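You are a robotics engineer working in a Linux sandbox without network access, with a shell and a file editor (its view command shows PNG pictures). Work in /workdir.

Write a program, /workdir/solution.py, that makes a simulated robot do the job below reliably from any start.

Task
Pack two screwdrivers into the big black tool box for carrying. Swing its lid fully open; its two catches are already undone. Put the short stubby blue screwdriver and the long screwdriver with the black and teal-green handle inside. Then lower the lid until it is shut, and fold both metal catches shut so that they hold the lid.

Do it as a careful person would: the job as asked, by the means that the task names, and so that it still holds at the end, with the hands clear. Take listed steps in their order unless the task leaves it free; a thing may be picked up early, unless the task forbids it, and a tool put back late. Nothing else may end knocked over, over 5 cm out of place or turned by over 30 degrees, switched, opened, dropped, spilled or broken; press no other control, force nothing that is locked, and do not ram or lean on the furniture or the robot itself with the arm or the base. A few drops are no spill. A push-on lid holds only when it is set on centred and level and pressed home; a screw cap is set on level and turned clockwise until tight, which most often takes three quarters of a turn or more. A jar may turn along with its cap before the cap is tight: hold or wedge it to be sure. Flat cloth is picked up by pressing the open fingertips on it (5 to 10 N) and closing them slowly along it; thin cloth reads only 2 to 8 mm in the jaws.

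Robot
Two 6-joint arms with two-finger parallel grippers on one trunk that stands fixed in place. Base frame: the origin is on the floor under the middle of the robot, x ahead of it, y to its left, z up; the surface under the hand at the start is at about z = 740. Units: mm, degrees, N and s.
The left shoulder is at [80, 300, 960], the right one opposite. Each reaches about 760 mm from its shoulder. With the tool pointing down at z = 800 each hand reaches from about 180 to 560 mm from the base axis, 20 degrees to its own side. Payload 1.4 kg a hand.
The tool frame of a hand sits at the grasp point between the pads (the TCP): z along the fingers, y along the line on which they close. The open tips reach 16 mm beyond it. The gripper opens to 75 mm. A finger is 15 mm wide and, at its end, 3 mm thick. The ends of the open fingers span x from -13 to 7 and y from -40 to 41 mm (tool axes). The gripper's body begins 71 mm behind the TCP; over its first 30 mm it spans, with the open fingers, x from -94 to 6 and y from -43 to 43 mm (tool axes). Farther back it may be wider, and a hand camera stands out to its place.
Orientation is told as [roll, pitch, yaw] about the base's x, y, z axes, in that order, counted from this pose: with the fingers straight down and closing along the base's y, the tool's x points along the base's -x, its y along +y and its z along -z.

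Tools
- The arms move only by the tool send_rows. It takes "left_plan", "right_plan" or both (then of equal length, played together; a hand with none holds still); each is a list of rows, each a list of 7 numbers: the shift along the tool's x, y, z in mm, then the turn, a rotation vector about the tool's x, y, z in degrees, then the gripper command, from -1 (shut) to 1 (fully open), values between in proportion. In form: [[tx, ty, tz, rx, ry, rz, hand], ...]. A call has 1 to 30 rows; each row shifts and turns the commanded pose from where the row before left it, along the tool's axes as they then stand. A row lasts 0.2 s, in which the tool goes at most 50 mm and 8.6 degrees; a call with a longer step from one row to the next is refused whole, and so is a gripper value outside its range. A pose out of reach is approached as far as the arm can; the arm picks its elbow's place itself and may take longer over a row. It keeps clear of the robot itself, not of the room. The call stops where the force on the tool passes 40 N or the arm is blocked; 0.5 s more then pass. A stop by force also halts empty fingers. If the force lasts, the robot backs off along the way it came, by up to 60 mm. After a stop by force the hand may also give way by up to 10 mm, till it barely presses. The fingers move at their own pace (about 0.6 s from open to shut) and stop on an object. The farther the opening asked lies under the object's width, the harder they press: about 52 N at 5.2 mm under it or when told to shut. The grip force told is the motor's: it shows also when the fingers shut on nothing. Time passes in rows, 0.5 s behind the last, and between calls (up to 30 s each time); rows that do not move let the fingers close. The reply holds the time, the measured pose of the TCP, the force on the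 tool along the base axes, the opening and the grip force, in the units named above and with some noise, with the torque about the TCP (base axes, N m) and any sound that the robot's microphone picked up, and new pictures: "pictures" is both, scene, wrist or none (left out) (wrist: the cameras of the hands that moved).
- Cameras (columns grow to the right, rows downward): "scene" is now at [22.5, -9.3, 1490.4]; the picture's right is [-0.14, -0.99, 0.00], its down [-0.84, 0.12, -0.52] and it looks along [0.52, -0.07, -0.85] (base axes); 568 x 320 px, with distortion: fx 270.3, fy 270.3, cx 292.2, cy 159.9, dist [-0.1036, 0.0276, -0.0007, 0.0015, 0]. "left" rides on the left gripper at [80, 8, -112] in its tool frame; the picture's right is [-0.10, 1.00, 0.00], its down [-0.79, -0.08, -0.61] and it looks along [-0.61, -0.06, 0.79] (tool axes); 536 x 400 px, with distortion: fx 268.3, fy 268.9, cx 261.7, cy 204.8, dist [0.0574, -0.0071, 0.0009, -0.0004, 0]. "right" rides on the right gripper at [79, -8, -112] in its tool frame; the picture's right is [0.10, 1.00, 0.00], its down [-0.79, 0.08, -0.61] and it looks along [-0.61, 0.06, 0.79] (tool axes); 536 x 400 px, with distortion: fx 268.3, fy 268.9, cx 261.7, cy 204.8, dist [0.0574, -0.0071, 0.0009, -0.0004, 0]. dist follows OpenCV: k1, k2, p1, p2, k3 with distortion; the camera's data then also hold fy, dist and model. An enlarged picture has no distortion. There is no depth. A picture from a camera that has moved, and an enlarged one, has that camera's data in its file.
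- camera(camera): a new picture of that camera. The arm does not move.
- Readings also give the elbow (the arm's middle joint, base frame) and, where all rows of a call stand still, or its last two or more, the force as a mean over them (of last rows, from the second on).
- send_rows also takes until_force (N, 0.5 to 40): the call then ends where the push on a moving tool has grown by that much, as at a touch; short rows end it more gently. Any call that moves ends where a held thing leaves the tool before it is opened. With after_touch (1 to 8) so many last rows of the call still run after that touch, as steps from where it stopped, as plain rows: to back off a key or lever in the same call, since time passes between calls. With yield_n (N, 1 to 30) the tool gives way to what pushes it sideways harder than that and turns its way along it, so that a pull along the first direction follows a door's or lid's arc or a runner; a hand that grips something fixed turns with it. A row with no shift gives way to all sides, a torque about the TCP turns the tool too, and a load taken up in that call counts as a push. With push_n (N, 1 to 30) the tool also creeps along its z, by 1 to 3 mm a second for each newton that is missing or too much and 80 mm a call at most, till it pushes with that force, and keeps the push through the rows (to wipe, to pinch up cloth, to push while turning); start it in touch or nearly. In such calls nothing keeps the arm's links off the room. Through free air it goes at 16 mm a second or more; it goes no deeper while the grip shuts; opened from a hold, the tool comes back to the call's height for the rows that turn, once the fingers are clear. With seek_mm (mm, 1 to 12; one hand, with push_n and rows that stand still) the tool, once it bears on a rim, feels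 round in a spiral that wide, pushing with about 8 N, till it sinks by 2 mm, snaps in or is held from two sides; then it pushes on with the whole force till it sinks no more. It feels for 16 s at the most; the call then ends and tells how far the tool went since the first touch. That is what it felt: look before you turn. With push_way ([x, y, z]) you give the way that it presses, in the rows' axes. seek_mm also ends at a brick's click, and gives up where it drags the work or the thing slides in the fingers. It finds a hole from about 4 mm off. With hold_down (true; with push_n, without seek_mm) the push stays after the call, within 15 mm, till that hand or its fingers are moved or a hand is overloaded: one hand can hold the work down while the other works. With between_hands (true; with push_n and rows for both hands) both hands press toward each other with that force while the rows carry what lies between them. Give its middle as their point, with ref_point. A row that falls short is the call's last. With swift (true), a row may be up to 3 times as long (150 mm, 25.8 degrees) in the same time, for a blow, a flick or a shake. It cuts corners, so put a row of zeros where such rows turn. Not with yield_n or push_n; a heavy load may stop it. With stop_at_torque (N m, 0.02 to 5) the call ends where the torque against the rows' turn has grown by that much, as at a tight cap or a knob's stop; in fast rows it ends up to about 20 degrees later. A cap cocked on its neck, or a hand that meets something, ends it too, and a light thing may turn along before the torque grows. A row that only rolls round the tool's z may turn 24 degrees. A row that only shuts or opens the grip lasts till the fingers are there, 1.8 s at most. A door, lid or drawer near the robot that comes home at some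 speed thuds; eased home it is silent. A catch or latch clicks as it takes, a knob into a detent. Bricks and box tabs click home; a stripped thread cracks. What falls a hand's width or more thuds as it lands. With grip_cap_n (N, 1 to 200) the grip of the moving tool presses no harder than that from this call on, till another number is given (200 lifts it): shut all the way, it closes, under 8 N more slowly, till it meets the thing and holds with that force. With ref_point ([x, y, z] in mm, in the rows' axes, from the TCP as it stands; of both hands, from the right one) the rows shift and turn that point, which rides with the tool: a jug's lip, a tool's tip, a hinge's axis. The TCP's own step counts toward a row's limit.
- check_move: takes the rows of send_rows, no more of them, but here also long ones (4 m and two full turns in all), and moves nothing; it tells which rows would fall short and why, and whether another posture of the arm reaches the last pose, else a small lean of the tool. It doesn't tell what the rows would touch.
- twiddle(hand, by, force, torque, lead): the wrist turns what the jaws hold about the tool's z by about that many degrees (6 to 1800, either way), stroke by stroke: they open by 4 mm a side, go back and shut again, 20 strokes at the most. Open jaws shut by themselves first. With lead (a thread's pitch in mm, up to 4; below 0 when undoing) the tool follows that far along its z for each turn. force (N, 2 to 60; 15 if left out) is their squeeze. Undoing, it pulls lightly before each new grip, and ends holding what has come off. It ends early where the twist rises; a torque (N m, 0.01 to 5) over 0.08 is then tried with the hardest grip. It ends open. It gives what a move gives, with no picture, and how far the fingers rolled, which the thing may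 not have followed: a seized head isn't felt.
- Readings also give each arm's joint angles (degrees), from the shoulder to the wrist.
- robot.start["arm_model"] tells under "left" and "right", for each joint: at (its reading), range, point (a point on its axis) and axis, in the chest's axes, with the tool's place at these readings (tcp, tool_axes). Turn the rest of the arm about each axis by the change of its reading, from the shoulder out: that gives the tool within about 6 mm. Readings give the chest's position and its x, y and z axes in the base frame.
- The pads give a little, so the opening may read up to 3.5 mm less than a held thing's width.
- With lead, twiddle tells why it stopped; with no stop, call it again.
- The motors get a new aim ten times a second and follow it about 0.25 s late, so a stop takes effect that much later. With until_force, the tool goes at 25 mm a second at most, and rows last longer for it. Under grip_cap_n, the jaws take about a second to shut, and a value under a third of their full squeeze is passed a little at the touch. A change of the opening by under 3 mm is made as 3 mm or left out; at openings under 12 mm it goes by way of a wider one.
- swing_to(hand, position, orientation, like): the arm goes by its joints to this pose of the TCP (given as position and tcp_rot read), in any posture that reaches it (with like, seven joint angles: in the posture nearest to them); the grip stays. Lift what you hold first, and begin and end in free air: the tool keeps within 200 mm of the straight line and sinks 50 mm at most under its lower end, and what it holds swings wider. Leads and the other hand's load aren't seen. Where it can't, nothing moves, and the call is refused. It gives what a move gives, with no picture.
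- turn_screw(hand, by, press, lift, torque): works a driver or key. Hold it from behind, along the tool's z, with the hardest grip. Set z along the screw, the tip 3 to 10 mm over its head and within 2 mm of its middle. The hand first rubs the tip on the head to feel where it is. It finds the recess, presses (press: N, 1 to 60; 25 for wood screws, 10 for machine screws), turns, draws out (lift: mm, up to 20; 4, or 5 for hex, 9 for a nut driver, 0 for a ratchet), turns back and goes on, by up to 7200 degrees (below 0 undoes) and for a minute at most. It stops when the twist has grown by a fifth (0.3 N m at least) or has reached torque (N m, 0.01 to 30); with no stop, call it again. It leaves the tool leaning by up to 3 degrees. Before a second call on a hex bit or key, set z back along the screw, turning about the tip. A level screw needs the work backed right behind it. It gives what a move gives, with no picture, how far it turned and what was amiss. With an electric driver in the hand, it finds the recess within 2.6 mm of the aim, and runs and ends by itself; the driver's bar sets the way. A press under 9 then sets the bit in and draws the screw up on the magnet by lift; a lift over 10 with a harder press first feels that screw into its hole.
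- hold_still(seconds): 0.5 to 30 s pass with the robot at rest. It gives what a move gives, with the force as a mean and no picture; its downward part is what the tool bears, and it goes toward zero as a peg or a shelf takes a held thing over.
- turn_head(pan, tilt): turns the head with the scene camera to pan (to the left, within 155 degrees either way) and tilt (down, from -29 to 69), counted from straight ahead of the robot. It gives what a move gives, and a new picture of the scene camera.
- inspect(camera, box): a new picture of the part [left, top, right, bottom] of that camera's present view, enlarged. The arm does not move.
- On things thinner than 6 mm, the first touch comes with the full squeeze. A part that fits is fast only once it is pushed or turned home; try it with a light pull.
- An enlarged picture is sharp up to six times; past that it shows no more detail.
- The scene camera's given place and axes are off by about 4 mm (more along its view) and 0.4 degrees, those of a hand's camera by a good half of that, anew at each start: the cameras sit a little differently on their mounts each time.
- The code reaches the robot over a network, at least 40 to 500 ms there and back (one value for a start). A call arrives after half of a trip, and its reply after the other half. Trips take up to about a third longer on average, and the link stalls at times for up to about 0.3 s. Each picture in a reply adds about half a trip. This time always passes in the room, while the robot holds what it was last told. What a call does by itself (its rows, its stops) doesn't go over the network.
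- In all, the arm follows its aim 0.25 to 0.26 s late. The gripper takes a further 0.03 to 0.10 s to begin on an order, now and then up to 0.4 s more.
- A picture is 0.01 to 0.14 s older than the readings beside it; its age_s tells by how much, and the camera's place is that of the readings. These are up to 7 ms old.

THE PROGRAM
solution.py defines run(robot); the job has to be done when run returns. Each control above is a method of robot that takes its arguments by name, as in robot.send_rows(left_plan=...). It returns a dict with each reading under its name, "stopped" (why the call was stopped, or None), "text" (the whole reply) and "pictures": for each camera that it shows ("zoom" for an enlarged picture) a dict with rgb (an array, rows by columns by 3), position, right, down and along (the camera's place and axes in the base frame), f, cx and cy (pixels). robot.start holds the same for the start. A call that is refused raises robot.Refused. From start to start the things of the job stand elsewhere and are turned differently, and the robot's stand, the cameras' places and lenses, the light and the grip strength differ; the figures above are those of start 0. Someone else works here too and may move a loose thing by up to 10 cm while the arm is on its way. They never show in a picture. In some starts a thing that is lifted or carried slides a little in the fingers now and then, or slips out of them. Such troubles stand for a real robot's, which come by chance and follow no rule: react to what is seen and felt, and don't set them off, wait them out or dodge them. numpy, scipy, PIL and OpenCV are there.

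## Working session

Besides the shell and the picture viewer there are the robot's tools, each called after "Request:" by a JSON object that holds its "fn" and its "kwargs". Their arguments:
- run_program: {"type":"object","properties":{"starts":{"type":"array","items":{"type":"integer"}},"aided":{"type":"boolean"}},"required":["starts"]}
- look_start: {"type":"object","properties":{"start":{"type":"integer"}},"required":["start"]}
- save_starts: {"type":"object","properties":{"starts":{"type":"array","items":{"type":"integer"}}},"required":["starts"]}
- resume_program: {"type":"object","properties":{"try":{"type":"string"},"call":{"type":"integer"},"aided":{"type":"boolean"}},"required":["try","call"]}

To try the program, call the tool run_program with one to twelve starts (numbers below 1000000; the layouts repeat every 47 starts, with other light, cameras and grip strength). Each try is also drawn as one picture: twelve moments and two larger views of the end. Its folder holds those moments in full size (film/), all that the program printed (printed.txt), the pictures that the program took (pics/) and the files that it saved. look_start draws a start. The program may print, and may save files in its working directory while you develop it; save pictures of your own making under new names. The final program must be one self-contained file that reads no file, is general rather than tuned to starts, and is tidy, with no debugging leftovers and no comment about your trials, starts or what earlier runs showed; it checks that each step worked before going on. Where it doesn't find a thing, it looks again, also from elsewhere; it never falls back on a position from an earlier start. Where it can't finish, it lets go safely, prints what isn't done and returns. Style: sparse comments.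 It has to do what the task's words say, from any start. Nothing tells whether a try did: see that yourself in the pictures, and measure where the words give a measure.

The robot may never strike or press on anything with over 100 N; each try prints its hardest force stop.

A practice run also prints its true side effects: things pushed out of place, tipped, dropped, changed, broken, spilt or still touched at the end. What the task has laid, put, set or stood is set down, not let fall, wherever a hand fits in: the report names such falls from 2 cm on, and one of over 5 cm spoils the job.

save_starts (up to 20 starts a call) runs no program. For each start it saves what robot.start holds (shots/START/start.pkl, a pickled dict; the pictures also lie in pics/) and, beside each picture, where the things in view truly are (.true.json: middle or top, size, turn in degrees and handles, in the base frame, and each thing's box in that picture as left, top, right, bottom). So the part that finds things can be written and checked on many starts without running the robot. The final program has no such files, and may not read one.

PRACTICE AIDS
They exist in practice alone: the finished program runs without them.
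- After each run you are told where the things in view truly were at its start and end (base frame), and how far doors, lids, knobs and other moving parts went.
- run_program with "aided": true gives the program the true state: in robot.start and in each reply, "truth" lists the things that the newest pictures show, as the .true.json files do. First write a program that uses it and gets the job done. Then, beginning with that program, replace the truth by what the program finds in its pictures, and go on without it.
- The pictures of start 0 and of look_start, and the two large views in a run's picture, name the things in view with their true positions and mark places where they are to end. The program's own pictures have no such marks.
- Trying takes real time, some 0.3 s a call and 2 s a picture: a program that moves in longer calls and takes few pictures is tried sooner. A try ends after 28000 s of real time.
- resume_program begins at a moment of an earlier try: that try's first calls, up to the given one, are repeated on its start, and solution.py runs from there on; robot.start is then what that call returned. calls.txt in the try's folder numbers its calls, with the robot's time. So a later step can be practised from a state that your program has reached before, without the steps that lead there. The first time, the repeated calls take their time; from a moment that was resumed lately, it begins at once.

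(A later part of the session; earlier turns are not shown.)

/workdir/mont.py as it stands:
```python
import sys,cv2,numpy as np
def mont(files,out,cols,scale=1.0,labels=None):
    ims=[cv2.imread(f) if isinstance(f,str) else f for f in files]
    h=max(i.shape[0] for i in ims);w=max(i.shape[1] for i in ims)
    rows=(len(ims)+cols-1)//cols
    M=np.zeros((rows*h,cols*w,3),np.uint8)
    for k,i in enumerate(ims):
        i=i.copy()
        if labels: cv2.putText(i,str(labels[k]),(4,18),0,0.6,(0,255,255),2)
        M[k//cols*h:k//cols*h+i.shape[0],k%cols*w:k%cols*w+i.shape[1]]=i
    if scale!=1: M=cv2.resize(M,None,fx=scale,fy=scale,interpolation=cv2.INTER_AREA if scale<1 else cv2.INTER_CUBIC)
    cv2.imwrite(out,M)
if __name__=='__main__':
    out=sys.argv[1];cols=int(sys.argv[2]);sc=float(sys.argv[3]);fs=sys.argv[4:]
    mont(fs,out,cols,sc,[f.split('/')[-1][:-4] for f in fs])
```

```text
truly, at the start (base frame, mm): tool box lid middle [631.0, 128.0, 896.0], turned to -0.0 degrees (shut 0.0, open 105.0); stubby screwdriver middle [610.0, -90.0, 755.0], turned 90.0 degrees; tool box middle [631.0, 123.0, 801.0], turned -177.0 degrees; screwdriver middle [476.0, -177.0, 756.0], turned 94.0 degrees; tool box left catch middle [734.0, 256.0, 835.0], turned to 60.0 degrees (shut 0.0, open 60.0); tool box right catch middle [514.0, 244.0, 835.0], turned to 60.0 degrees (shut 0.0, open 60.0); fan connector middle [502.0, -285.0, 743.0], turned 173.0 degrees; washer bag middle [448.0, -260.0, 748.0]; dusting brush middle [405.0, 370.0, 748.0], turned -178.0 degrees; washer middle [451.0, -237.0, 741.0], turned 90.0 degrees; fan lead middle [533.0, -222.0, 742.0]; case fan rotor middle [592.0, -257.0, 753.0], turned to -0.0 degrees (shut 0.0, open 360.0); case fan middle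 [592.0, -257.0, 752.0], turned 118.0 degrees; washer middle [440.0, -225.0, 741.0], turned 90.0 degrees; computer middle [479.0, -486.0, 922.0], turned 85.0 degrees; sponge middle [370.0, 470.0, 756.0]
truly, at the end (base frame, mm): tool box lid middle [637.0, 148.0, 896.0], turned to -0.0 degrees (shut 0.0, open 105.0); tool box middle [637.0, 143.0, 801.0], turned -177.0 degrees; tool box left catch middle [742.0, 257.0, 854.0], turned to 0.0 degrees (shut 0.0, open 60.0); tool box right catch middle [522.0, 247.0, 854.0], turned to 0.0 degrees (shut 0.0, open 60.0); central radiator screw middle [460.0, -358.0, 989.0], turned to 720.0 degrees (shut 720.0, open 0.0); dusting brush middle [405.0, 370.0, 748.0], turned -178.0 degrees; washer middle [440.0, -225.0, 741.0], turned 90.0 degrees; washer bag middle [448.0, -260.0, 748.0]; sponge middle [370.0, 470.0, 756.0]; warranty leaflet middle [384.0, -101.0, 740.0], its own corners [[431.0, -163.0, 740.0], [428.0, -38.0, 741.0], [338.0, -40.0, 740.0], [341.0, -165.0, 740.0]], 100% lying open; supply switch middle [321.0, -474.0, 800.0], turned to -10.0 degrees (shut -10.0, open 10.0); computer middle [479.0, -486.0, 922.0], turned 85.0 degrees; fan connector middle [502.0, -285.0, 743.0], turned 173.0 degrees; fan lead middle [533.0, -222.0, 742.0]; spray bottle middle [375.0, 625.0, 875.0], turned 110.0 degrees; case fan rotor middle [592.0, -257.0, 753.0], turned to -0.0 degrees (shut 0.0, open 360.0)
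truly, parts that move: tool box lid turns from 0 (shut) to 105 (open) degrees: -0 at the start, -0 to 105 on the way, -0 at the end; tool box left catch turns from 0 (shut) to 60 (open) degrees: 60 at the start, 0 to 60 on the way, 0 at the end; tool box right catch turns from 0 (shut) to 60 (open) degrees: 60 at the start, 0 to 60 on the way, 0 at the end; case fan rotor turns from 0 (shut) to 360 (open) degrees: -0 at the start, -0 to -0 on the way, -0 at the end; central radiator screw turns from 720 (shut) to 0 (open) degrees: 720 at the start, 720 to 720 on the way, 720 at the end; speed dial turns from 0 (shut) to 270 (open) degrees: 0 at the start, 0 to 0 on the way, 0 at the end; dock switch turns from -10 (shut) to 10 (open) degrees: -10 at the start, -10 to -10 on the way, -10 at the end; tester switch turns from -10 (shut) to 10 (open) degrees: -10 at the start, -10 to -10 on the way, -10 at the end
Hitch: the hand missed the lid's bar.
Hitch: the hand missed the lid's bar.
Both screwdrivers are in the box, its lid is shut and both catches have clicked.

start 1004: the program ran to its end; ended at 424 s after 130 calls; force stops 0; side effects: none; picture: runs/054_start1004/film.png
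truly, at the start (base frame, mm): tool box lid middle [601.0, -1.0, 896.0], turned to -0.0 degrees (shut 0.0, open 105.0); stubby screwdriver middle [610.0, -190.0, 755.0], turned 90.0 degrees; tool box middle [600.0, -6.0, 801.0], turned 173.0 degrees; screwdriver middle [476.0, -277.0, 756.0], turned 94.0 degrees; tool box left catch middle [725.0, 107.0, 835.0], turned to 60.0 degrees (shut 0.0, open 60.0); tool box right catch middle [506.0, 133.0, 835.0], turned to 60.0 degrees (shut 0.0, open 60.0); dusting brush middle [405.0, 270.0, 748.0], turned -178.0 degrees; sponge middle [370.0, 370.0, 756.0]; washer middle [440.0, -325.0, 741.0], turned 90.0 degrees; washer bag middle [448.0, -360.0, 748.0]; washer middle [451.0, -337.0, 741.0], turned 90.0 degrees; warranty leaflet middle [385.0, -201.0, 740.0], its own corners [[431.0, -263.0, 740.0], [428.0, -138.0, 740.0], [338.0, -140.0, 740.0], [341.0, -265.0, 741.0]], 100% lying open; fan lead middle [533.0, -322.0, 742.0]; dock cord middle [524.0, 437.0, 746.0]; spray bottle middle [375.0, 525.0, 875.0], turned 110.0 degrees; drive dock middle [606.0, 300.0, 773.0], turned 90.0 degrees
truly, at the end (base frame, mm): tool box lid middle [601.0, -1.0, 896.0], turned to -0.0 degrees (shut 0.0, open 105.0); tool box middle [601.0, -6.0, 801.0], turned 173.0 degrees; tool box left catch middle [723.0, 89.0, 854.0], turned to 0.0 degrees (shut 0.0, open 60.0); tool box right catch middle [505.0, 116.0, 854.0], turned to 0.0 degrees (shut 0.0, open 60.0); spray bottle trigger middle [388.0, 491.0, 965.0], turned to -0.0 degrees (shut 0.0, open 20.0); central radiator screw middle [460.0, -458.0, 989.0], turned to 720.0 degrees (shut 720.0, open 0.0); sponge middle [370.0, 370.0, 756.0]; dusting brush middle [405.0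, 270.0, 748.0], turned -178.0 degrees; spray bottle middle [375.0, 525.0, 875.0], turned 110.0 degrees; washer bag middle [448.0, -360.0, 748.0]; warranty leaflet middle [401.0, -210.0, 740.0], its own corners [[445.0, -273.0, 740.0], [447.0, -148.0, 741.0], [357.0, -146.0, 740.0], [355.0, -271.0, 740.0]], 100% lying open; supply switch middle [321.0, -574.0, 800.0], turned to -10.0 degrees (shut -10.0, open 10.0); computer middle [479.0, -586.0, 922.0], turned 85.0 degrees; fan connector middle [502.0, -385.0, 743.0], turned 173.0 degrees; fan lead middle [533.0, -322.0, 742.0]; dock cord middle [524.0, 437.0, 746.0]
truly, parts that move: tool box lid turns from 0 (shut) to 105 (open) degrees: -0 at the start, -0 to 105 on the way, -0 at the end; tool box left catch turns from 0 (shut) to 60 (open) degrees: 60 at the start, 0 to 60 on the way, 0 at the end; tool box right catch turns from 0 (shut) to 60 (open) degrees: 60 at the start, 0 to 60 on the way, 0 at the end; case fan rotor turns from 0 (shut) to 360 (open) degrees: -0 at the start, -0 to -0 on the way, -0 at the end; speed dial turns from 0 (shut) to 270 (open) degrees: 0 at the start, 0 to 0 on the way, 0 at the end; front radiator screw turns from 720 (shut) to 0 (open) degrees: 720 at the start, 720 to 720 on the way, 720 at the end; dock switch turns from -10 (shut) to 10 (open) degrees: -10 at the start, -10 to -10 on the way, -10 at the end; tester switch turns from -10 (shut) to 10 (open) degrees: -10 at the start, -10 to -10 on the way, -10 at the end
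Both screwdrivers are in the box, its lid is shut and both catches have clicked.

start 1005: the program ran to its end; ended at 383 s after 125 calls; force stops 0; side effects: none; picture: runs/054_start1005/film.png
truly, at the start (base frame, mm): tool box lid middle [592.0, 42.0, 896.0], turned to -0.0 degrees (shut 0.0, open 105.0); stubby screwdriver middle [610.0, -140.0, 755.0], turned 90.0 degrees; tool box middle [591.0, 47.0, 801.0], turned 6.0 degrees; screwdriver middle [476.0, -227.0, 756.0], turned 94.0 degrees; tool box left catch middle [494.0, -90.0, 835.0], turned to 60.0 degrees (shut 0.0, open 60.0); tool box right catch middle [713.0, -69.0, 835.0], turned to 60.0 degrees (shut 0.0, open 60.0); dusting brush middle [405.0, 320.0, 748.0], turned -178.0 degrees; washer bag middle [448.0, -310.0, 748.0]; washer middle [440.0, -275.0, 741.0], turned 90.0 degrees; washer middle [451.0, -287.0, 741.0], turned 90.0 degrees; fan connector middle [502.0, -335.0, 743.0], turned 173.0 degrees; sponge middle [370.0, 420.0, 756.0]; fan lead middle [533.0, -272.0, 742.0]; warranty leaflet middle [385.0, -151.0, 740.0], its own corners [[431.0, -213.0, 740.0], [428.0, -88.0, 740.0], [338.0, -90.0, 740.0], [341.0, -215.0, 741.0]], 100% lying open; computer middle [479.0, -536.0, 922.0], turned 85.0 degrees; case fan rotor middle [592.0, -307.0, 753.0], turned to -0.0 degrees (shut 0.0, open 360.0)
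truly, at the end (base frame, mm): tool box lid middle [592.0, 41.0, 896.0], turned to -0.0 degrees (shut 0.0, open 105.0); tool box middle [592.0, 46.0, 801.0], turned 6.0 degrees; tool box left catch middle [493.0, -73.0, 854.0], turned to 0.0 degrees (shut 0.0, open 60.0); tool box right catch middle [712.0, -52.0, 854.0], turned to 0.0 degrees (shut 0.0, open 60.0); central radiator screw middle [460.0, -408.0, 989.0], turned to 720.0 degrees (shut 720.0, open 0.0); sponge middle [370.0, 420.0, 756.0]; dusting brush middle [405.0, 320.0, 748.0], turned -178.0 degrees; washer bag middle [448.0, -310.0, 748.0]; warranty leaflet middle [385.0, -162.0, 740.0], its own corners [[431.0, -224.0, 740.0], [429.0, -99.0, 741.0], [339.0, -100.0, 740.0], [341.0, -225.0, 740.0]], 100% lying open; supply switch middle [321.0, -524.0, 800.0], turned to -10.0 degrees (shut -10.0, open 10.0); computer middle [479.0, -536.0, 922.0], turned 85.0 degrees; spray bottle middle [375.0, 575.0, 875.0], turned 110.0 degrees; fan connector middle [502.0, -335.0, 743.0], turned 173.0 degrees; fan lead middle [533.0, -272.0, 742.0]; case fan rotor middle [592.0, -307.0, 753.0], turned to -0.0 degrees (shut 0.0, open 360.0); case fan middle [592.0, -307.0, 752.0], turned 118.0 degrees
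truly, parts that move: tool box lid turns from 0 (shut) to 105 (open) degrees: -0 at the start, -0 to 105 on the way, -0 at the end; tool box left catch turns from 0 (shut) to 60 (open) degrees: 60 at the start, 0 to 60 on the way, 0 at the end; tool box right catch turns from 0 (shut) to 60 (open) degrees: 60 at the start, 0 to 60 on the way, 0 at the end; case fan rotor turns from 0 (shut) to 360 (open) degrees: -0 at the start, -0 to -0 on the way, -0 at the end; central radiator screw turns from 720 (shut) to 0 (open) degrees: 720 at the start, 720 to 720 on the way, 720 at the end; speed dial turns from 0 (shut) to 270 (open) degrees: 0 at the start, 0 to 0 on the way, 0 at the end; tester switch turns from -10 (shut) to 10 (open) degrees: -10 at the start, -10 to -10 on the way, -10 at the end; dock switch turns from -10 (shut) to 10 (open) degrees: -10 at the start, -10 to -10 on the way, -10 at the end
Both screwdrivers are in the box, its lid is shut and both catches have clicked.

start 1006: the program ran to its end; ended at 390 s after 129 calls; force stops 1, the hardest at 40 N; side effects: none; picture: runs/054_start1006/film.png
truly, at the start (base frame, mm): tool box lid middle [570.0, 63.0, 896.0], turned to -0.0 degrees (shut 0.0, open 105.0); stubby screwdriver middle [610.0, -140.0, 755.0], turned 90.0 degrees; tool box middle [570.0, 58.0, 801.0], turned 177.0 degrees; screwdriver middle [476.0, -227.0, 756.0], turned 94.0 degrees; tool box left catch middle [686.0, 179.0, 835.0], turned to 60.0 degrees (shut 0.0, open 60.0); tool box right catch middle [466.0, 190.0, 835.0], turned to 60.0 degrees (shut 0.0, open 60.0); dusting brush middle [405.0, 320.0, 748.0], turned -178.0 degrees; washer bag middle [448.0, -310.0, 748.0]; washer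 middle [440.0, -275.0, 741.0], turned 90.0 degrees; washer middle [451.0, -287.0, 741.0], turned 90.0 degrees; fan connector middle [502.0, -335.0, 743.0], turned 173.0 degrees; sponge middle [370.0, 420.0, 756.0]; fan lead middle [533.0, -272.0, 742.0]; warranty leaflet middle [385.0, -151.0, 740.0], its own corners [[431.0, -213.0, 740.0], [428.0, -88.0, 740.0], [338.0, -90.0, 740.0], [341.0, -215.0, 741.0]], 100% lying open; computer middle [479.0, -536.0, 922.0], turned 85.0 degrees; case fan rotor middle [592.0, -307.0, 753.0], turned to -0.0 degrees (shut 0.0, open 360.0)
truly, at the end (base frame, mm): tool box lid middle [572.0, 61.0, 896.0], turned to -0.0 degrees (shut 0.0, open 105.0); tool box middle [572.0, 56.0, 801.0], turned 177.0 degrees; tool box left catch middle [687.0, 160.0, 854.0], turned to 0.0 degrees (shut 0.0, open 60.0); tool box right catch middle [468.0, 171.0, 854.0], turned to 0.0 degrees (shut 0.0, open 60.0); dusting brush middle [405.0, 320.0, 748.0], turned -178.0 degrees; sponge middle [370.0, 420.0, 756.0]; washer bag middle [448.0, -310.0, 748.0]; warranty leaflet middle [388.0, -161.0, 740.0], its own corners [[435.0, -223.0, 740.0], [432.0, -98.0, 741.0], [342.0, -100.0, 740.0], [345.0, -225.0, 740.0]], 100% lying open; supply switch middle [321.0, -524.0, 800.0], turned to -10.0 degrees (shut -10.0, open 10.0); computer middle [479.0, -536.0, 922.0], turned 85.0 degrees; spray bottle middle [375.0, 575.0, 875.0], turned 110.0 degrees; fan connector middle [502.0, -335.0, 743.0], turned 173.0 degrees; fan lead middle [533.0, -272.0, 742.0]; dock cord middle [524.0, 487.0, 746.0]; case fan rotor middle [592.0, -307.0, 753.0], turned to -0.0 degrees (shut 0.0, open 360.0); case fan middle [592.0, -307.0, 752.0], turned 118.0 degrees
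truly, parts that move: tool box lid turns from 0 (shut) to 105 (open) degrees: -0 at the start, -0 to 105 on the way, -0 at the end; tool box left catch turns from 0 (shut) to 60 (open) degrees: 60 at the start, 0 to 60 on the way, 0 at the end; tool box right catch turns from 0 (shut) to 60 (open) degrees: 60 at the start, 0 to 60 on the way, 0 at the end; case fan rotor turns from 0 (shut) to 360 (open) degrees: -0 at the start, -0 to -0 on the way, -0 at the end; central radiator screw turns from 720 (shut) to 0 (open) degrees: 720 at the start, 720 to 720 on the way, 720 at the end; speed dial turns from 0 (shut) to 270 (open) degrees: 0 at the start, 0 to 0 on the way, 0 at the end; dock switch turns from -10 (shut) to 10 (open) degrees: -10 at the start, -10 to -10 on the way, -10 at the end; tester switch turns from -10 (shut) to 10 (open) degrees: -10 at the start, -10 to -10 on the way, -10 at the end
Both screwdrivers are in the box, its lid is shut and both catches have clicked.

start 1007: the program ran to its end; ended at 365 s after 126 calls; force stops 0; side effects: none; picture: runs/054_start1007/film.png
truly, at the start (base frame, mm): tool box lid middle [578.0, 56.0, 896.0], turned to -0.0 degrees (shut 0.0, open 105.0); stubby screwdriver middle [610.0, -140.0, 755.0], turned 90.0 degrees; tool box middle [578.0, 61.0, 801.0], turned 0.0 degrees; screwdriver middle [476.0, -227.0, 756.0], turned 94.0 degrees; tool box left catch middle [467.0, -65.0, 835.0], turned to 60.0 degrees (shut 0.0, open 60.0); tool box right catch middle [687.0, -67.0, 835.0], turned to 60.0 degrees (shut 0.0, open 60.0); dusting brush middle [405.0, 320.0, 748.0], turned -178.0 degrees; washer bag middle [448.0, -310.0, 748.0]; washer middle [440.0, -275.0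, 741.0], turned 90.0 degrees; washer middle [451.0, -287.0, 741.0], turned 90.0 degrees; sponge middle [370.0, 420.0, 756.0]; fan connector middle [502.0, -335.0, 743.0], turned 173.0 degrees; fan lead middle [533.0, -272.0, 742.0]; warranty leaflet middle [385.0, -151.0, 740.0], its own corners [[431.0, -213.0, 740.0], [428.0, -88.0, 740.0], [338.0, -90.0, 740.0], [341.0, -215.0, 741.0]], 100% lying open; computer middle [479.0, -536.0, 922.0], turned 85.0 degrees; case fan rotor middle [592.0, -307.0, 753.0], turned to -0.0 degrees (shut 0.0, open 360.0)
truly, at the end (base frame, mm): tool box lid middle [581.0, 55.0, 896.0], turned to -0.0 degrees (shut 0.0, open 105.0); tool box middle [581.0, 60.0, 801.0], turned -1.0 degrees; tool box left catch middle [470.0, -48.0, 854.0], turned to 0.0 degrees (shut 0.0, open 60.0); tool box right catch middle [690.0, -50.0, 854.0], turned to 0.0 degrees (shut 0.0, open 60.0); sponge middle [370.0, 420.0, 756.0]; washer bag middle [448.0, -310.0, 748.0]; dusting brush middle [405.0, 320.0, 748.0], turned -178.0 degrees; warranty leaflet middle [384.0, -151.0, 740.0], its own corners [[431.0, -213.0, 740.0], [428.0, -88.0, 741.0], [338.0, -90.0, 740.0], [341.0, -215.0, 740.0]], 100% lying open; supply switch middle [321.0, -524.0, 800.0], turned to -10.0 degrees (shut -10.0, open 10.0); computer middle [479.0, -536.0, 922.0], turned 85.0 degrees; fan connector middle [502.0, -335.0, 743.0], turned 173.0 degrees; spray bottle middle [375.0, 575.0, 875.0], turned 110.0 degrees; fan lead middle [533.0, -272.0, 742.0]; case fan rotor middle [592.0, -307.0, 753.0], turned to -0.0 degrees (shut 0.0, open 360.0); case fan middle [592.0, -307.0, 752.0], turned 118.0 degrees; dock cord middle [524.0, 487.0, 746.0]
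truly, parts that move: tool box lid turns from 0 (shut) to 105 (open) degrees: -0 at the start, -0 to 105 on the way, -0 at the end; tool box left catch turns from 0 (shut) to 60 (open) degrees: 60 at the start, 0 to 60 on the way, 0 at the end; tool box right catch turns from 0 (shut) to 60 (open) degrees: 60 at the start, 0 to 60 on the way, 0 at the end; case fan rotor turns from 0 (shut) to 360 (open) degrees: -0 at the start, -0 to -0 on the way, -0 at the end; central radiator screw turns from 720 (shut) to 0 (open) degrees: 720 at the start, 720 to 720 on the way, 720 at the end; dock switch turns from -10 (shut) to 10 (open) degrees: -10 at the start, -10 to -10 on the way, -10 at the end; speed dial turns from 0 (shut) to 270 (open) degrees: 0 at the start, 0 to 0 on the way, 0 at the end; tester switch turns from -10 (shut) to 10 (open) degrees: -10 at the start, -10 to -10 on the way, -10 at the end
Both screwdrivers are in the box, its lid is shut and both catches have clicked.

start 1008: the program ran to its end; ended at 359 s after 127 calls; force stops 1, the hardest at 40 N; side effects: none; picture: runs/054_start1008/film.png
truly, at the start (base frame, mm): tool box lid middle [576.0, 4.0, 896.0], turned to -0.0 degrees (shut 0.0, open 105.0); stubby screwdriver middle [610.0, -190.0, 755.0], turned 90.0 degrees; tool box middle [576.0, 9.0, 801.0], turned -1.0 degrees; screwdriver middle [476.0, -277.0, 756.0], turned 94.0 degrees; tool box left catch middle [463.0, -115.0, 835.0], turned to 60.0 degrees (shut 0.0, open 60.0); tool box right catch middle [683.0, -121.0, 835.0], turned to 60.0 degrees (shut 0.0, open 60.0); dusting brush middle [405.0, 270.0, 748.0], turned -178.0 degrees; sponge middle [370.0, 370.0, 756.0]; washer middle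 [440.0, -325.0, 741.0], turned 90.0 degrees; washer bag middle [448.0, -360.0, 748.0]; washer middle [451.0, -337.0, 741.0], turned 90.0 degrees; warranty leaflet middle [385.0, -201.0, 740.0], its own corners [[431.0, -263.0, 740.0], [428.0, -138.0, 740.0], [338.0, -140.0, 740.0], [341.0, -265.0, 741.0]], 100% lying open; fan lead middle [533.0, -322.0, 742.0]; dock cord middle [524.0, 437.0, 746.0]; spray bottle middle [375.0, 525.0, 875.0], turned 110.0 degrees; drive dock middle [606.0, 300.0, 773.0], turned 90.0 degrees
truly, at the end (base frame, mm): tool box lid middle [577.0, 2.0, 896.0], turned to -0.0 degrees (shut 0.0, open 105.0); tool box middle [577.0, 7.0, 801.0], turned -1.0 degrees; tool box left catch middle [464.0, -99.0, 854.0], turned to 0.0 degrees (shut 0.0, open 60.0); tool box right catch middle [684.0, -104.0, 854.0], turned to 0.0 degrees (shut 0.0, open 60.0); spray bottle trigger middle [388.0, 491.0, 965.0], turned to -0.0 degrees (shut 0.0, open 20.0); sponge middle [370.0, 370.0, 756.0]; central radiator screw middle [460.0, -458.0, 989.0], turned to 720.0 degrees (shut 720.0, open 0.0); spray bottle middle [375.0, 525.0, 875.0], turned 110.0 degrees; dusting brush middle [405.0, 270.0, 748.0], turned -178.0 degrees; warranty leaflet middle [391.0, -213.0, 740.0], its own corners [[436.0, -276.0, 740.0], [437.0, -151.0, 741.0], [347.0, -150.0, 740.0], [346.0, -275.0, 740.0]], 100% lying open; washer bag middle [448.0, -360.0, 748.0]; supply switch middle [321.0, -574.0, 800.0], turned to -10.0 degrees (shut -10.0, open 10.0); fan connector middle [502.0, -385.0, 743.0], turned 173.0 degrees; computer middle [479.0, -586.0, 922.0], turned 85.0 degrees; fan lead middle [533.0, -322.0, 742.0]; dock cord middle [524.0, 437.0, 746.0]
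truly, parts that move: tool box lid turns from 0 (shut) to 105 (open) degrees: -0 at the start, -0 to 105 on the way, -0 at the end; tool box left catch turns from 0 (shut) to 60 (open) degrees: 60 at the start, 0 to 60 on the way, 0 at the end; tool box right catch turns from 0 (shut) to 60 (open) degrees: 60 at the start, 0 to 60 on the way, 0 at the end; case fan rotor turns from 0 (shut) to 360 (open) degrees: -0 at the start, -0 to -0 on the way, -0 at the end; speed dial turns from 0 (shut) to 270 (open) degrees: 0 at the start, 0 to 0 on the way, 0 at the end; tester switch turns from -10 (shut) to 10 (open) degrees: -10 at the start, -10 to -10 on the way, -10 at the end; spray bottle trigger turns from 0 (shut) to 20 (open) degrees: -0 at the start, -0 to -0 on the way, -0 at the end; central radiator screw turns from 720 (shut) to 0 (open) degrees: 720 at the start, 720 to 720 on the way, 720 at the end
Both screwdrivers are in the box, its lid is shut and both catches have clicked.

start 1009: the program ran to its end; ended at 386 s after 129 calls; force stops 0; side effects: none; picture: runs/054_start1009/film.png
truly, at the start (base frame, mm): tool box lid middle [547.0, 132.0, 896.0], turned to -0.0 degrees (shut 0.0, open 105.0); stubby screwdriver middle [560.0, -90.0, 755.0], turned 90.0 degrees; tool box middle [547.0, 137.0, 801.0], turned 0.0 degrees; screwdriver middle [426.0, -177.0, 756.0], turned 94.0 degrees; tool box left catch middle [436.0, 11.0, 835.0], turned to 60.0 degrees (shut 0.0, open 60.0); tool box right catch middle [656.0, 9.0, 835.0], turned to 60.0 degrees (shut 0.0, open 60.0); washer bag middle [398.0, -260.0, 748.0]; washer middle [390.0, -225.0, 741.0], turned 90.0 degrees; washer middle [401.0, -237.0, 741.0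], turned 90.0 degrees; fan connector middle [452.0, -285.0, 743.0], turned 173.0 degrees; dusting brush middle [355.0, 370.0, 748.0], turned -178.0 degrees; fan lead middle [483.0, -222.0, 742.0]; warranty leaflet middle [335.0, -101.0, 740.0], its own corners [[381.0, -163.0, 740.0], [378.0, -38.0, 740.0], [288.0, -40.0, 740.0], [291.0, -165.0, 741.0]], 100% lying open; case fan rotor middle [542.0, -257.0, 753.0], turned to -0.0 degrees (shut 0.0, open 360.0); case fan middle [542.0, -257.0, 752.0], turned 118.0 degrees; drive dock middle [556.0, 400.0, 773.0], turned 90.0 degrees
truly, at the end (base frame, mm): tool box lid middle [551.0, 135.0, 896.0], turned to -0.0 degrees (shut 0.0, open 105.0); tool box middle [551.0, 140.0, 801.0], turned 0.0 degrees; tool box left catch middle [441.0, 31.0, 854.0], turned to 0.0 degrees (shut 0.0, open 60.0); tool box right catch middle [661.0, 31.0, 854.0], turned to 0.0 degrees (shut 0.0, open 60.0); central radiator screw middle [410.0, -358.0, 989.0], turned to 720.0 degrees (shut 720.0, open 0.0); washer bag middle [398.0, -260.0, 748.0]; washer middle [390.0, -225.0, 741.0], turned 90.0 degrees; washer middle [401.0, -237.0, 741.0], turned 90.0 degrees; warranty leaflet middle [336.0, -113.0, 740.0], its own corners [[382.0, -175.0, 740.0], [380.0, -50.0, 741.0], [290.0, -51.0, 740.0], [292.0, -176.0, 740.0]], 100% lying open; dusting brush middle [355.0, 370.0, 748.0], turned -178.0 degrees; computer middle [429.0, -486.0, 922.0], turned 85.0 degrees; fan connector middle [452.0, -285.0, 743.0], turned 173.0 degrees; sponge middle [320.0, 470.0, 756.0]; supply switch middle [271.0, -474.0, 800.0], turned to -10.0 degrees (shut -10.0, open 10.0); fan lead middle [483.0, -222.0, 742.0]; case fan rotor middle [542.0, -257.0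, 753.0], turned to -0.0 degrees (shut 0.0, open 360.0)
truly, parts that move: tool box lid turns from 0 (shut) to 105 (open) degrees: -0 at the start, -0 to 105 on the way, -0 at the end; tool box left catch turns from 0 (shut) to 60 (open) degrees: 60 at the start, 0 to 60 on the way, 0 at the end; tool box right catch turns from 0 (shut) to 60 (open) degrees: 60 at the start, 0 to 60 on the way, 0 at the end; case fan rotor turns from 0 (shut) to 360 (open) degrees: -0 at the start, -0 to -0 on the way, -0 at the end; central radiator screw turns from 720 (shut) to 0 (open) degrees: 720 at the start, 720 to 720 on the way, 720 at the end; dock switch turns from -10 (shut) to 10 (open) degrees: -10 at the start, -10 to -10 on the way, -10 at the end; speed dial turns from 0 (shut) to 270 (open) degrees: 0 at the start, 0 to 0 on the way, 0 at the end; tester switch turns from -10 (shut) to 10 (open) degrees: -10 at the start, -10 to -10 on the way, -10 at the end
Both screwdrivers are in the box, its lid is shut and both catches have clicked.

start 1010: the program ran to its end; ended at 409 s after 137 calls; force stops 0; side effects: none; picture: runs/054_start1010/film.png
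truly, at the start (base frame, mm): tool box lid middle [631.0, -21.0, 896.0], turned to -0.0 degrees (shut 0.0, open 105.0); stubby screwdriver middle [660.0, -190.0, 755.0], turned 90.0 degrees; tool box middle [631.0, -16.0, 801.0], turned 1.0 degrees; screwdriver middle [526.0, -277.0, 756.0], turned 94.0 degrees; tool box left catch middle [523.0, -145.0, 835.0], turned to 60.0 degrees (shut 0.0, open 60.0); tool box right catch middle [743.0, -141.0, 835.0], turned to 60.0 degrees (shut 0.0, open 60.0); sponge middle [420.0, 370.0, 756.0]; dusting brush middle [455.0, 270.0, 748.0], turned -178.0 degrees; washer middle [490.0, -325.0, 741.0], turned 90.0 degrees; warranty leaflet middle [435.0, -201.0, 740.0], its own corners [[481.0, -263.0, 740.0], [478.0, -138.0, 740.0], [388.0, -140.0, 740.0], [391.0, -265.0, 741.0]], 100% lying open; washer bag middle [498.0, -360.0, 748.0]; washer middle [501.0, -337.0, 741.0], turned 90.0 degrees; spray bottle trigger middle [438.0, 491.0, 965.0], turned to -0.0 degrees (shut 0.0, open 20.0); spray bottle middle [425.0, 525.0, 875.0], turned 110.0 degrees; fan lead middle [583.0, -322.0, 742.0]; dock cord middle [574.0, 437.0, 746.0]
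truly, at the end (base frame, mm): tool box lid middle [633.0, -25.0, 896.0], turned to -0.0 degrees (shut 0.0, open 105.0); tool box middle [633.0, -20.0, 801.0], turned 2.0 degrees; tool box left catch middle [526.0, -133.0, 854.0], turned to 0.0 degrees (shut 0.0, open 60.0); tool box right catch middle [746.0, -126.0, 854.0], turned to 0.0 degrees (shut 0.0, open 60.0); sponge middle [420.0, 370.0, 756.0]; central radiator screw middle [510.0, -458.0, 989.0], turned to 720.0 degrees (shut 720.0, open 0.0); dusting brush middle [455.0, 270.0, 748.0], turned -178.0 degrees; spray bottle middle [425.0, 525.0, 875.0], turned 110.0 degrees; warranty leaflet middle [443.0, -222.0, 740.0], its own corners [[493.0, -281.0, 740.0], [484.0, -156.0, 741.0], [394.0, -163.0, 740.0], [403.0, -287.0, 740.0]], 100% lying open; washer bag middle [498.0, -360.0, 748.0]; supply switch middle [371.0, -574.0, 800.0], turned to -10.0 degrees (shut -10.0, open 10.0); computer middle [529.0, -586.0, 922.0], turned 85.0 degrees; fan connector middle [552.0, -385.0, 743.0], turned 173.0 degrees; dock cord middle [574.0, 437.0, 746.0]; fan lead middle [583.0, -322.0, 742.0]; drive dock middle [656.0, 300.0, 773.0], turned 90.0 degrees
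truly, parts that move: tool box lid turns from 0 (shut) to 105 (open) degrees: -0 at the start, -0 to 105 on the way, -0 at the end; tool box left catch turns from 0 (shut) to 60 (open) degrees: 60 at the start, 0 to 60 on the way, 0 at the end; tool box right catch turns from 0 (shut) to 60 (open) degrees: 60 at the start, 0 to 60 on the way, 0 at the end; spray bottle trigger turns from 0 (shut) to 20 (open) degrees: -0 at the start, -0 to -0 on the way, -0 at the end; case fan rotor turns from 0 (shut) to 360 (open) degrees: -0 at the start, -0 to -0 on the way, -0 at the end; speed dial turns from 0 (shut) to 270 (open) degrees: 0 at the start, 0 to 0 on the way, 0 at the end; tester switch turns from -10 (shut) to 10 (open) degrees: -10 at the start, -10 to -10 on the way, -10 at the end; central radiator screw turns from 720 (shut) to 0 (open) degrees: 720 at the start, 720 to 720 on the way, 720 at the end
Hitch: the right hand lost its hold.
Both screwdrivers are in the box, its lid is shut and both catches have clicked.

start 1011: the program ran to its end; ended at 362 s after 127 calls; force stops 0; side effects: none; picture: runs/054_start1011/film.png
truly, at the start (base frame, mm): tool box lid middle [549.0, 3.0, 896.0], turned to -0.0 degrees (shut 0.0, open 105.0); stubby screwdriver middle [560.0, -190.0, 755.0], turned 90.0 degrees; tool box middle [549.0, -2.0, 801.0], turned 178.0 degrees; screwdriver middle [426.0, -277.0, 756.0], turned 94.0 degrees; tool box left catch middle [663.0, 121.0, 835.0], turned to 60.0 degrees (shut 0.0, open 60.0); tool box right catch middle [443.0, 128.0, 835.0], turned to 60.0 degrees (shut 0.0, open 60.0); washer middle [390.0, -325.0, 741.0], turned 90.0 degrees; dusting brush middle [355.0, 270.0, 748.0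], turned -178.0 degrees; washer middle [401.0, -337.0, 741.0], turned 90.0 degrees; washer bag middle [398.0, -360.0, 748.0]; sponge middle [320.0, 370.0, 756.0]; fan lead middle [483.0, -322.0, 742.0]; fan connector middle [452.0, -385.0, 743.0], turned 173.0 degrees; warranty leaflet middle [335.0, -201.0, 740.0], its own corners [[381.0, -263.0, 740.0], [378.0, -138.0, 740.0], [288.0, -140.0, 740.0], [291.0, -265.0, 741.0]], 100% lying open; drive dock middle [556.0, 300.0, 773.0], turned 90.0 degrees; case fan rotor middle [542.0, -357.0, 753.0], turned to -0.0 degrees (shut 0.0, open 360.0)
truly, at the end (base frame, mm): tool box lid middle [550.0, 5.0, 896.0], turned to -0.0 degrees (shut 0.0, open 105.0); tool box middle [550.0, 0.0, 801.0], turned 178.0 degrees; tool box left catch middle [663.0, 106.0, 854.0], turned to 0.0 degrees (shut 0.0, open 60.0); tool box right catch middle [444.0, 113.0, 854.0], turned to 0.0 degrees (shut 0.0, open 60.0); spray bottle trigger middle [338.0, 491.0, 965.0], turned to -0.0 degrees (shut 0.0, open 20.0); central radiator screw middle [410.0, -458.0, 989.0], turned to 720.0 degrees (shut 720.0, open 0.0); sponge middle [320.0, 370.0, 756.0]; dusting brush middle [355.0, 270.0, 748.0], turned -178.0 degrees; washer bag middle [398.0, -360.0, 748.0]; washer middle [390.0, -325.0, 741.0], turned 90.0 degrees; spray bottle middle [325.0, 525.0, 875.0], turned 110.0 degrees; warranty leaflet middle [360.0, -211.0, 740.0], its own corners [[400.0, -277.0, 740.0], [410.0, -153.0, 741.0], [320.0, -146.0, 740.0], [310.0, -270.0, 740.0]], 100% lying open; front radiator screw middle [522.0, -468.0, 989.0], turned to 720.0 degrees (shut 720.0, open 0.0); fan connector middle [452.0, -385.0, 743.0], turned 173.0 degrees; computer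 middle [429.0, -586.0, 922.0], turned 85.0 degrees; fan lead middle [483.0, -322.0, 742.0]
truly, parts that move: tool box lid turns from 0 (shut) to 105 (open) degrees: -0 at the start, -0 to 105 on the way, -0 at the end; tool box left catch turns from 0 (shut) to 60 (open) degrees: 60 at the start, 0 to 60 on the way, 0 at the end; tool box right catch turns from 0 (shut) to 60 (open) degrees: 60 at the start, 0 to 60 on the way, 0 at the end; case fan rotor turns from 0 (shut) to 360 (open) degrees: -0 at the start, -0 to -0 on the way, -0 at the end; speed dial turns from 0 (shut) to 270 (open) degrees: 0 at the start, 0 to 0 on the way, 0 at the end; spray bottle trigger turns from 0 (shut) to 20 (open) degrees: -0 at the start, -0 to -0 on the way, -0 at the end; dock switch turns from -10 (shut) to 10 (open) degrees: -10 at the start, -10 to -10 on the way, -10 at the end; front radiator screw turns from 720 (shut) to 0 (open) degrees: 720 at the start, 720 to 720 on the way, 720 at the end
Both screwdrivers are in the box, its lid is shut and both catches have clicked.
```

```bash
cd /workdir && cp solution.py final_v1.py && cat > inside.py <<'E'
import sys,glob,cv2
from mont import mont
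ims=[];lab=[]
for d in sys.argv[1:]:
    f=sorted(glob.glob(d+'/pics/*_right.png'))[-1]; ims.append(cv2.imread(f)[0:300]); lab.append(d[-4:])
    ims[-1]=(255*(ims[-1]/255)**0.65).astype('uint8')
mont(ims,'m.png',4,0.62,lab)
E
python inside.py runs/054*; ls runs/054_start1003/pics | grep png | tr '\n' ' '
```

```text
000_left.png 000_right.png 000_scene.png 001_right.png 002_scene.png 003_zoom.png 004_zoom.png 005_zoom.png 006_zoom.png 013_zoom.png 028_zoom.png 030_zoom.png 031_zoom.png 036_right.png 044_zoom.png 049_zoom.png 058_right.png 059_zoom.png 060_zoom.png 067_right.png 075_zoom.png 081_zoom.png 089_right.png 090_zoom.png 095_zoom.png 104_zoom.png 108_zoom.png 117_zoom.png 120_zoom.png 133_zoom.png 134_zoom.png 140_zoom.png 151_zoom.png 158_zoom.png 174_zoom.png 
```

View /workdir/m.png

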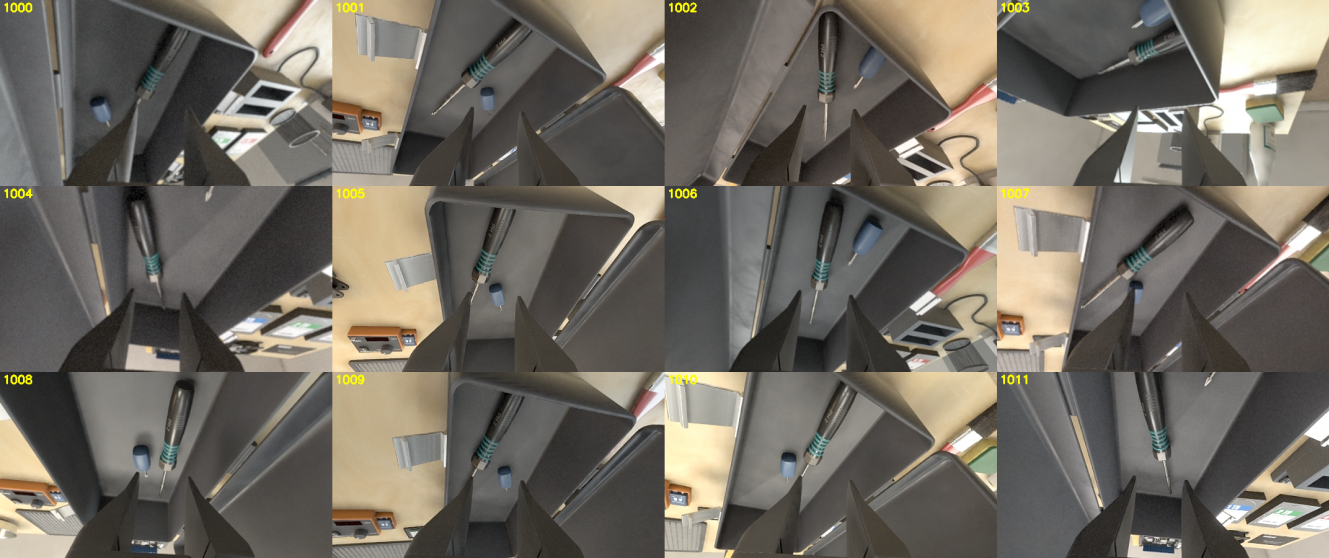

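```bash
cd /workdir; cmp solution.py final_v1.py && echo same; wc -l solution.py; ls runs | tail -14; ls runs/054_start1004 runs/054_start1004/pics; cat runs/054_start1003/printed.txt
```

```text
same
1550 solution.py
053_start146
053_start148
054_start1000
054_start1001
054_start1002
054_start1003
054_start1004
054_start1005
054_start1006
054_start1007
054_start1008
054_start1009
054_start1010
054_start1011
runs/054_start1004:
calls.txt
film
film.png
pics
printed.txt
solution.py

runs/054_start1004/pics:
000_left.json
000_left.png
000_right.json
000_right.png
000_scene.json
000_scene.png
001_right.json
001_right.png
002_scene.json
002_scene.png
003_zoom.json
003_zoom.png
004_zoom.json
004_zoom.png
005_zoom.json
005_zoom.png
007_zoom.json
007_zoom.png
014_zoom.json
014_zoom.png
027_zoom.json
027_zoom.png
030_zoom.json
030_zoom.png
035_zoom.json
035_zoom.png
036_zoom.json
036_zoom.png
037_zoom.json
037_zoom.png
044_right.json
044_right.png
052_zoom.json
052_zoom.png
059_zoom.json
059_zoom.png
068_right.json
068_right.png
069_zoom.json
069_zoom.png
070_zoom.json
070_zoom.png
077_right.json
077_right.png
084_zoom.json
084_zoom.png
090_zoom.json
090_zoom.png
098_right.json
098_right.png
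099_zoom.json
099_zoom.png
104_zoom.json
104_zoom.png
119_zoom.json
119_zoom.png
120_zoom.json
120_zoom.png
126_zoom.json
126_zoom.png
137_zoom.json
137_zoom.png
146_zoom.json
146_zoom.png
166_zoom.json
166_zoom.png
Hitch: the hand missed the lid's bar.
Hitch: the hand missed the lid's bar.
Both screwdrivers are in the box, its lid is shut and both catches have clicked.
```

```bash
cd /workdir; cat inside.py; ls runs/054_start1011/pics | grep right; cat runs/054_start1003/calls.txt | cut -c1-220 | head -70
```

```text
import sys,glob,cv2
from mont import mont
ims=[];lab=[]
for d in sys.argv[1:]:
    f=sorted(glob.glob(d+'/pics/*_right.png'))[-1]; ims.append(cv2.imread(f)[0:300]); lab.append(d[-4:])
    ims[-1]=(255*(ims[-1]/255)**0.65).astype('uint8')
mont(ims,'m.png',4,0.62,lab)
000_right.json
000_right.png
001_right.json
001_right.png
038_right.json
038_right.png
059_right.json
059_right.png
068_right.json
068_right.png
090_right.json
090_right.png
1 0.1 s camera
2 1.5 s turn_head
3 3.4 s inspect
4 5.3 s inspect
5 6.4 s inspect
6 12.3 s inspect
7 17.8 s send_rows
8 20.8 s send_rows
9 25.3 s send_rows
10 25.4 s inspect
11 27.9 s send_rows
12 29.7 s send_rows
13 33.2 s send_rows
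14 38.0 s send_rows
15 44.7 s send_rows
16 51.3 s send_rows
17 57.6 s send_rows
18 58.5 s send_rows
19 60.5 s send_rows
20 62.6 s send_rows
21 62.7 s inspect
22 64.1 s inspect
23 66.9 s inspect
24 78.7 s send_rows
25 84.5 s send_rows
26 84.6 s camera
27 87.5 s send_rows
28 89.8 s send_rows
29 91.0 s send_rows
30 92.8 s send_rows
31 94.9 s send_rows
32 95.0 s inspect
33 105.2 s send_rows
34 107.3 s send_rows
35 108.3 s send_rows
36 108.5 s inspect
37 112.0 s send_rows
38 114.6 s send_rows
39 115.7 s send_rows
40 117.6 s send_rows
41 121.2 s send_rows
42 125.2 s send_rows
43 125.3 s camera
44 126.1 s inspect
45 131.5 s inspect
46 163.4 s send_rows
47 170.6 s send_rows
48 174.2 s send_rows
49 174.3 s camera
50 177.1 s send_rows
51 178.1 s send_rows
52 180.1 s send_rows
53 181.2 s send_rows
54 183.0 s send_rows
55 185.3 s send_rows
56 185.4 s inspect
57 194.8 s send_rows
58 197.9 s send_rows
59 198.9 s send_rows
60 200.0 s send_rows
61 200.1 s inspect
62 203.6 s send_rows
63 206.1 s send_rows
64 207.3 s send_rows
65 209.1 s send_rows
66 212.8 s send_rows
67 216.3 s send_rows
68 216.5 s camera
69 217.3 s inspect
70 221.3 s send_rows
```

```bash
cd /workdir; python3 -c "
from PIL import Image
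import glob
ims=[]
for s in (1004,1011):
    fs=sorted(glob.glob(f'runs/054_start{s}/pics/*_right.png'))
    print(fs)
    ims.append([Image.open(f).convert('RGB') for f in fs[-3:]])
W,H=ims[0][0].size
m=Image.new('RGB',(3*W,2*H))
for r,row in enumerate(ims):
    for c,im in enumerate(row): m.paste(im,(c*W,r*H))
m.save('m2.png')
"
```

```text
['runs/054_start1004/pics/000_right.png', 'runs/054_start1004/pics/001_right.png', 'runs/054_start1004/pics/044_right.png', 'runs/054_start1004/pics/068_right.png', 'runs/054_start1004/pics/077_right.png', 'runs/054_start1004/pics/098_right.png']
['runs/054_start1011/pics/000_right.png', 'runs/054_start1011/pics/001_right.png', 'runs/054_start1011/pics/038_right.png', 'runs/054_start1011/pics/059_right.png', 'runs/054_start1011/pics/068_right.png', 'runs/054_start1011/pics/090_right.png']
```

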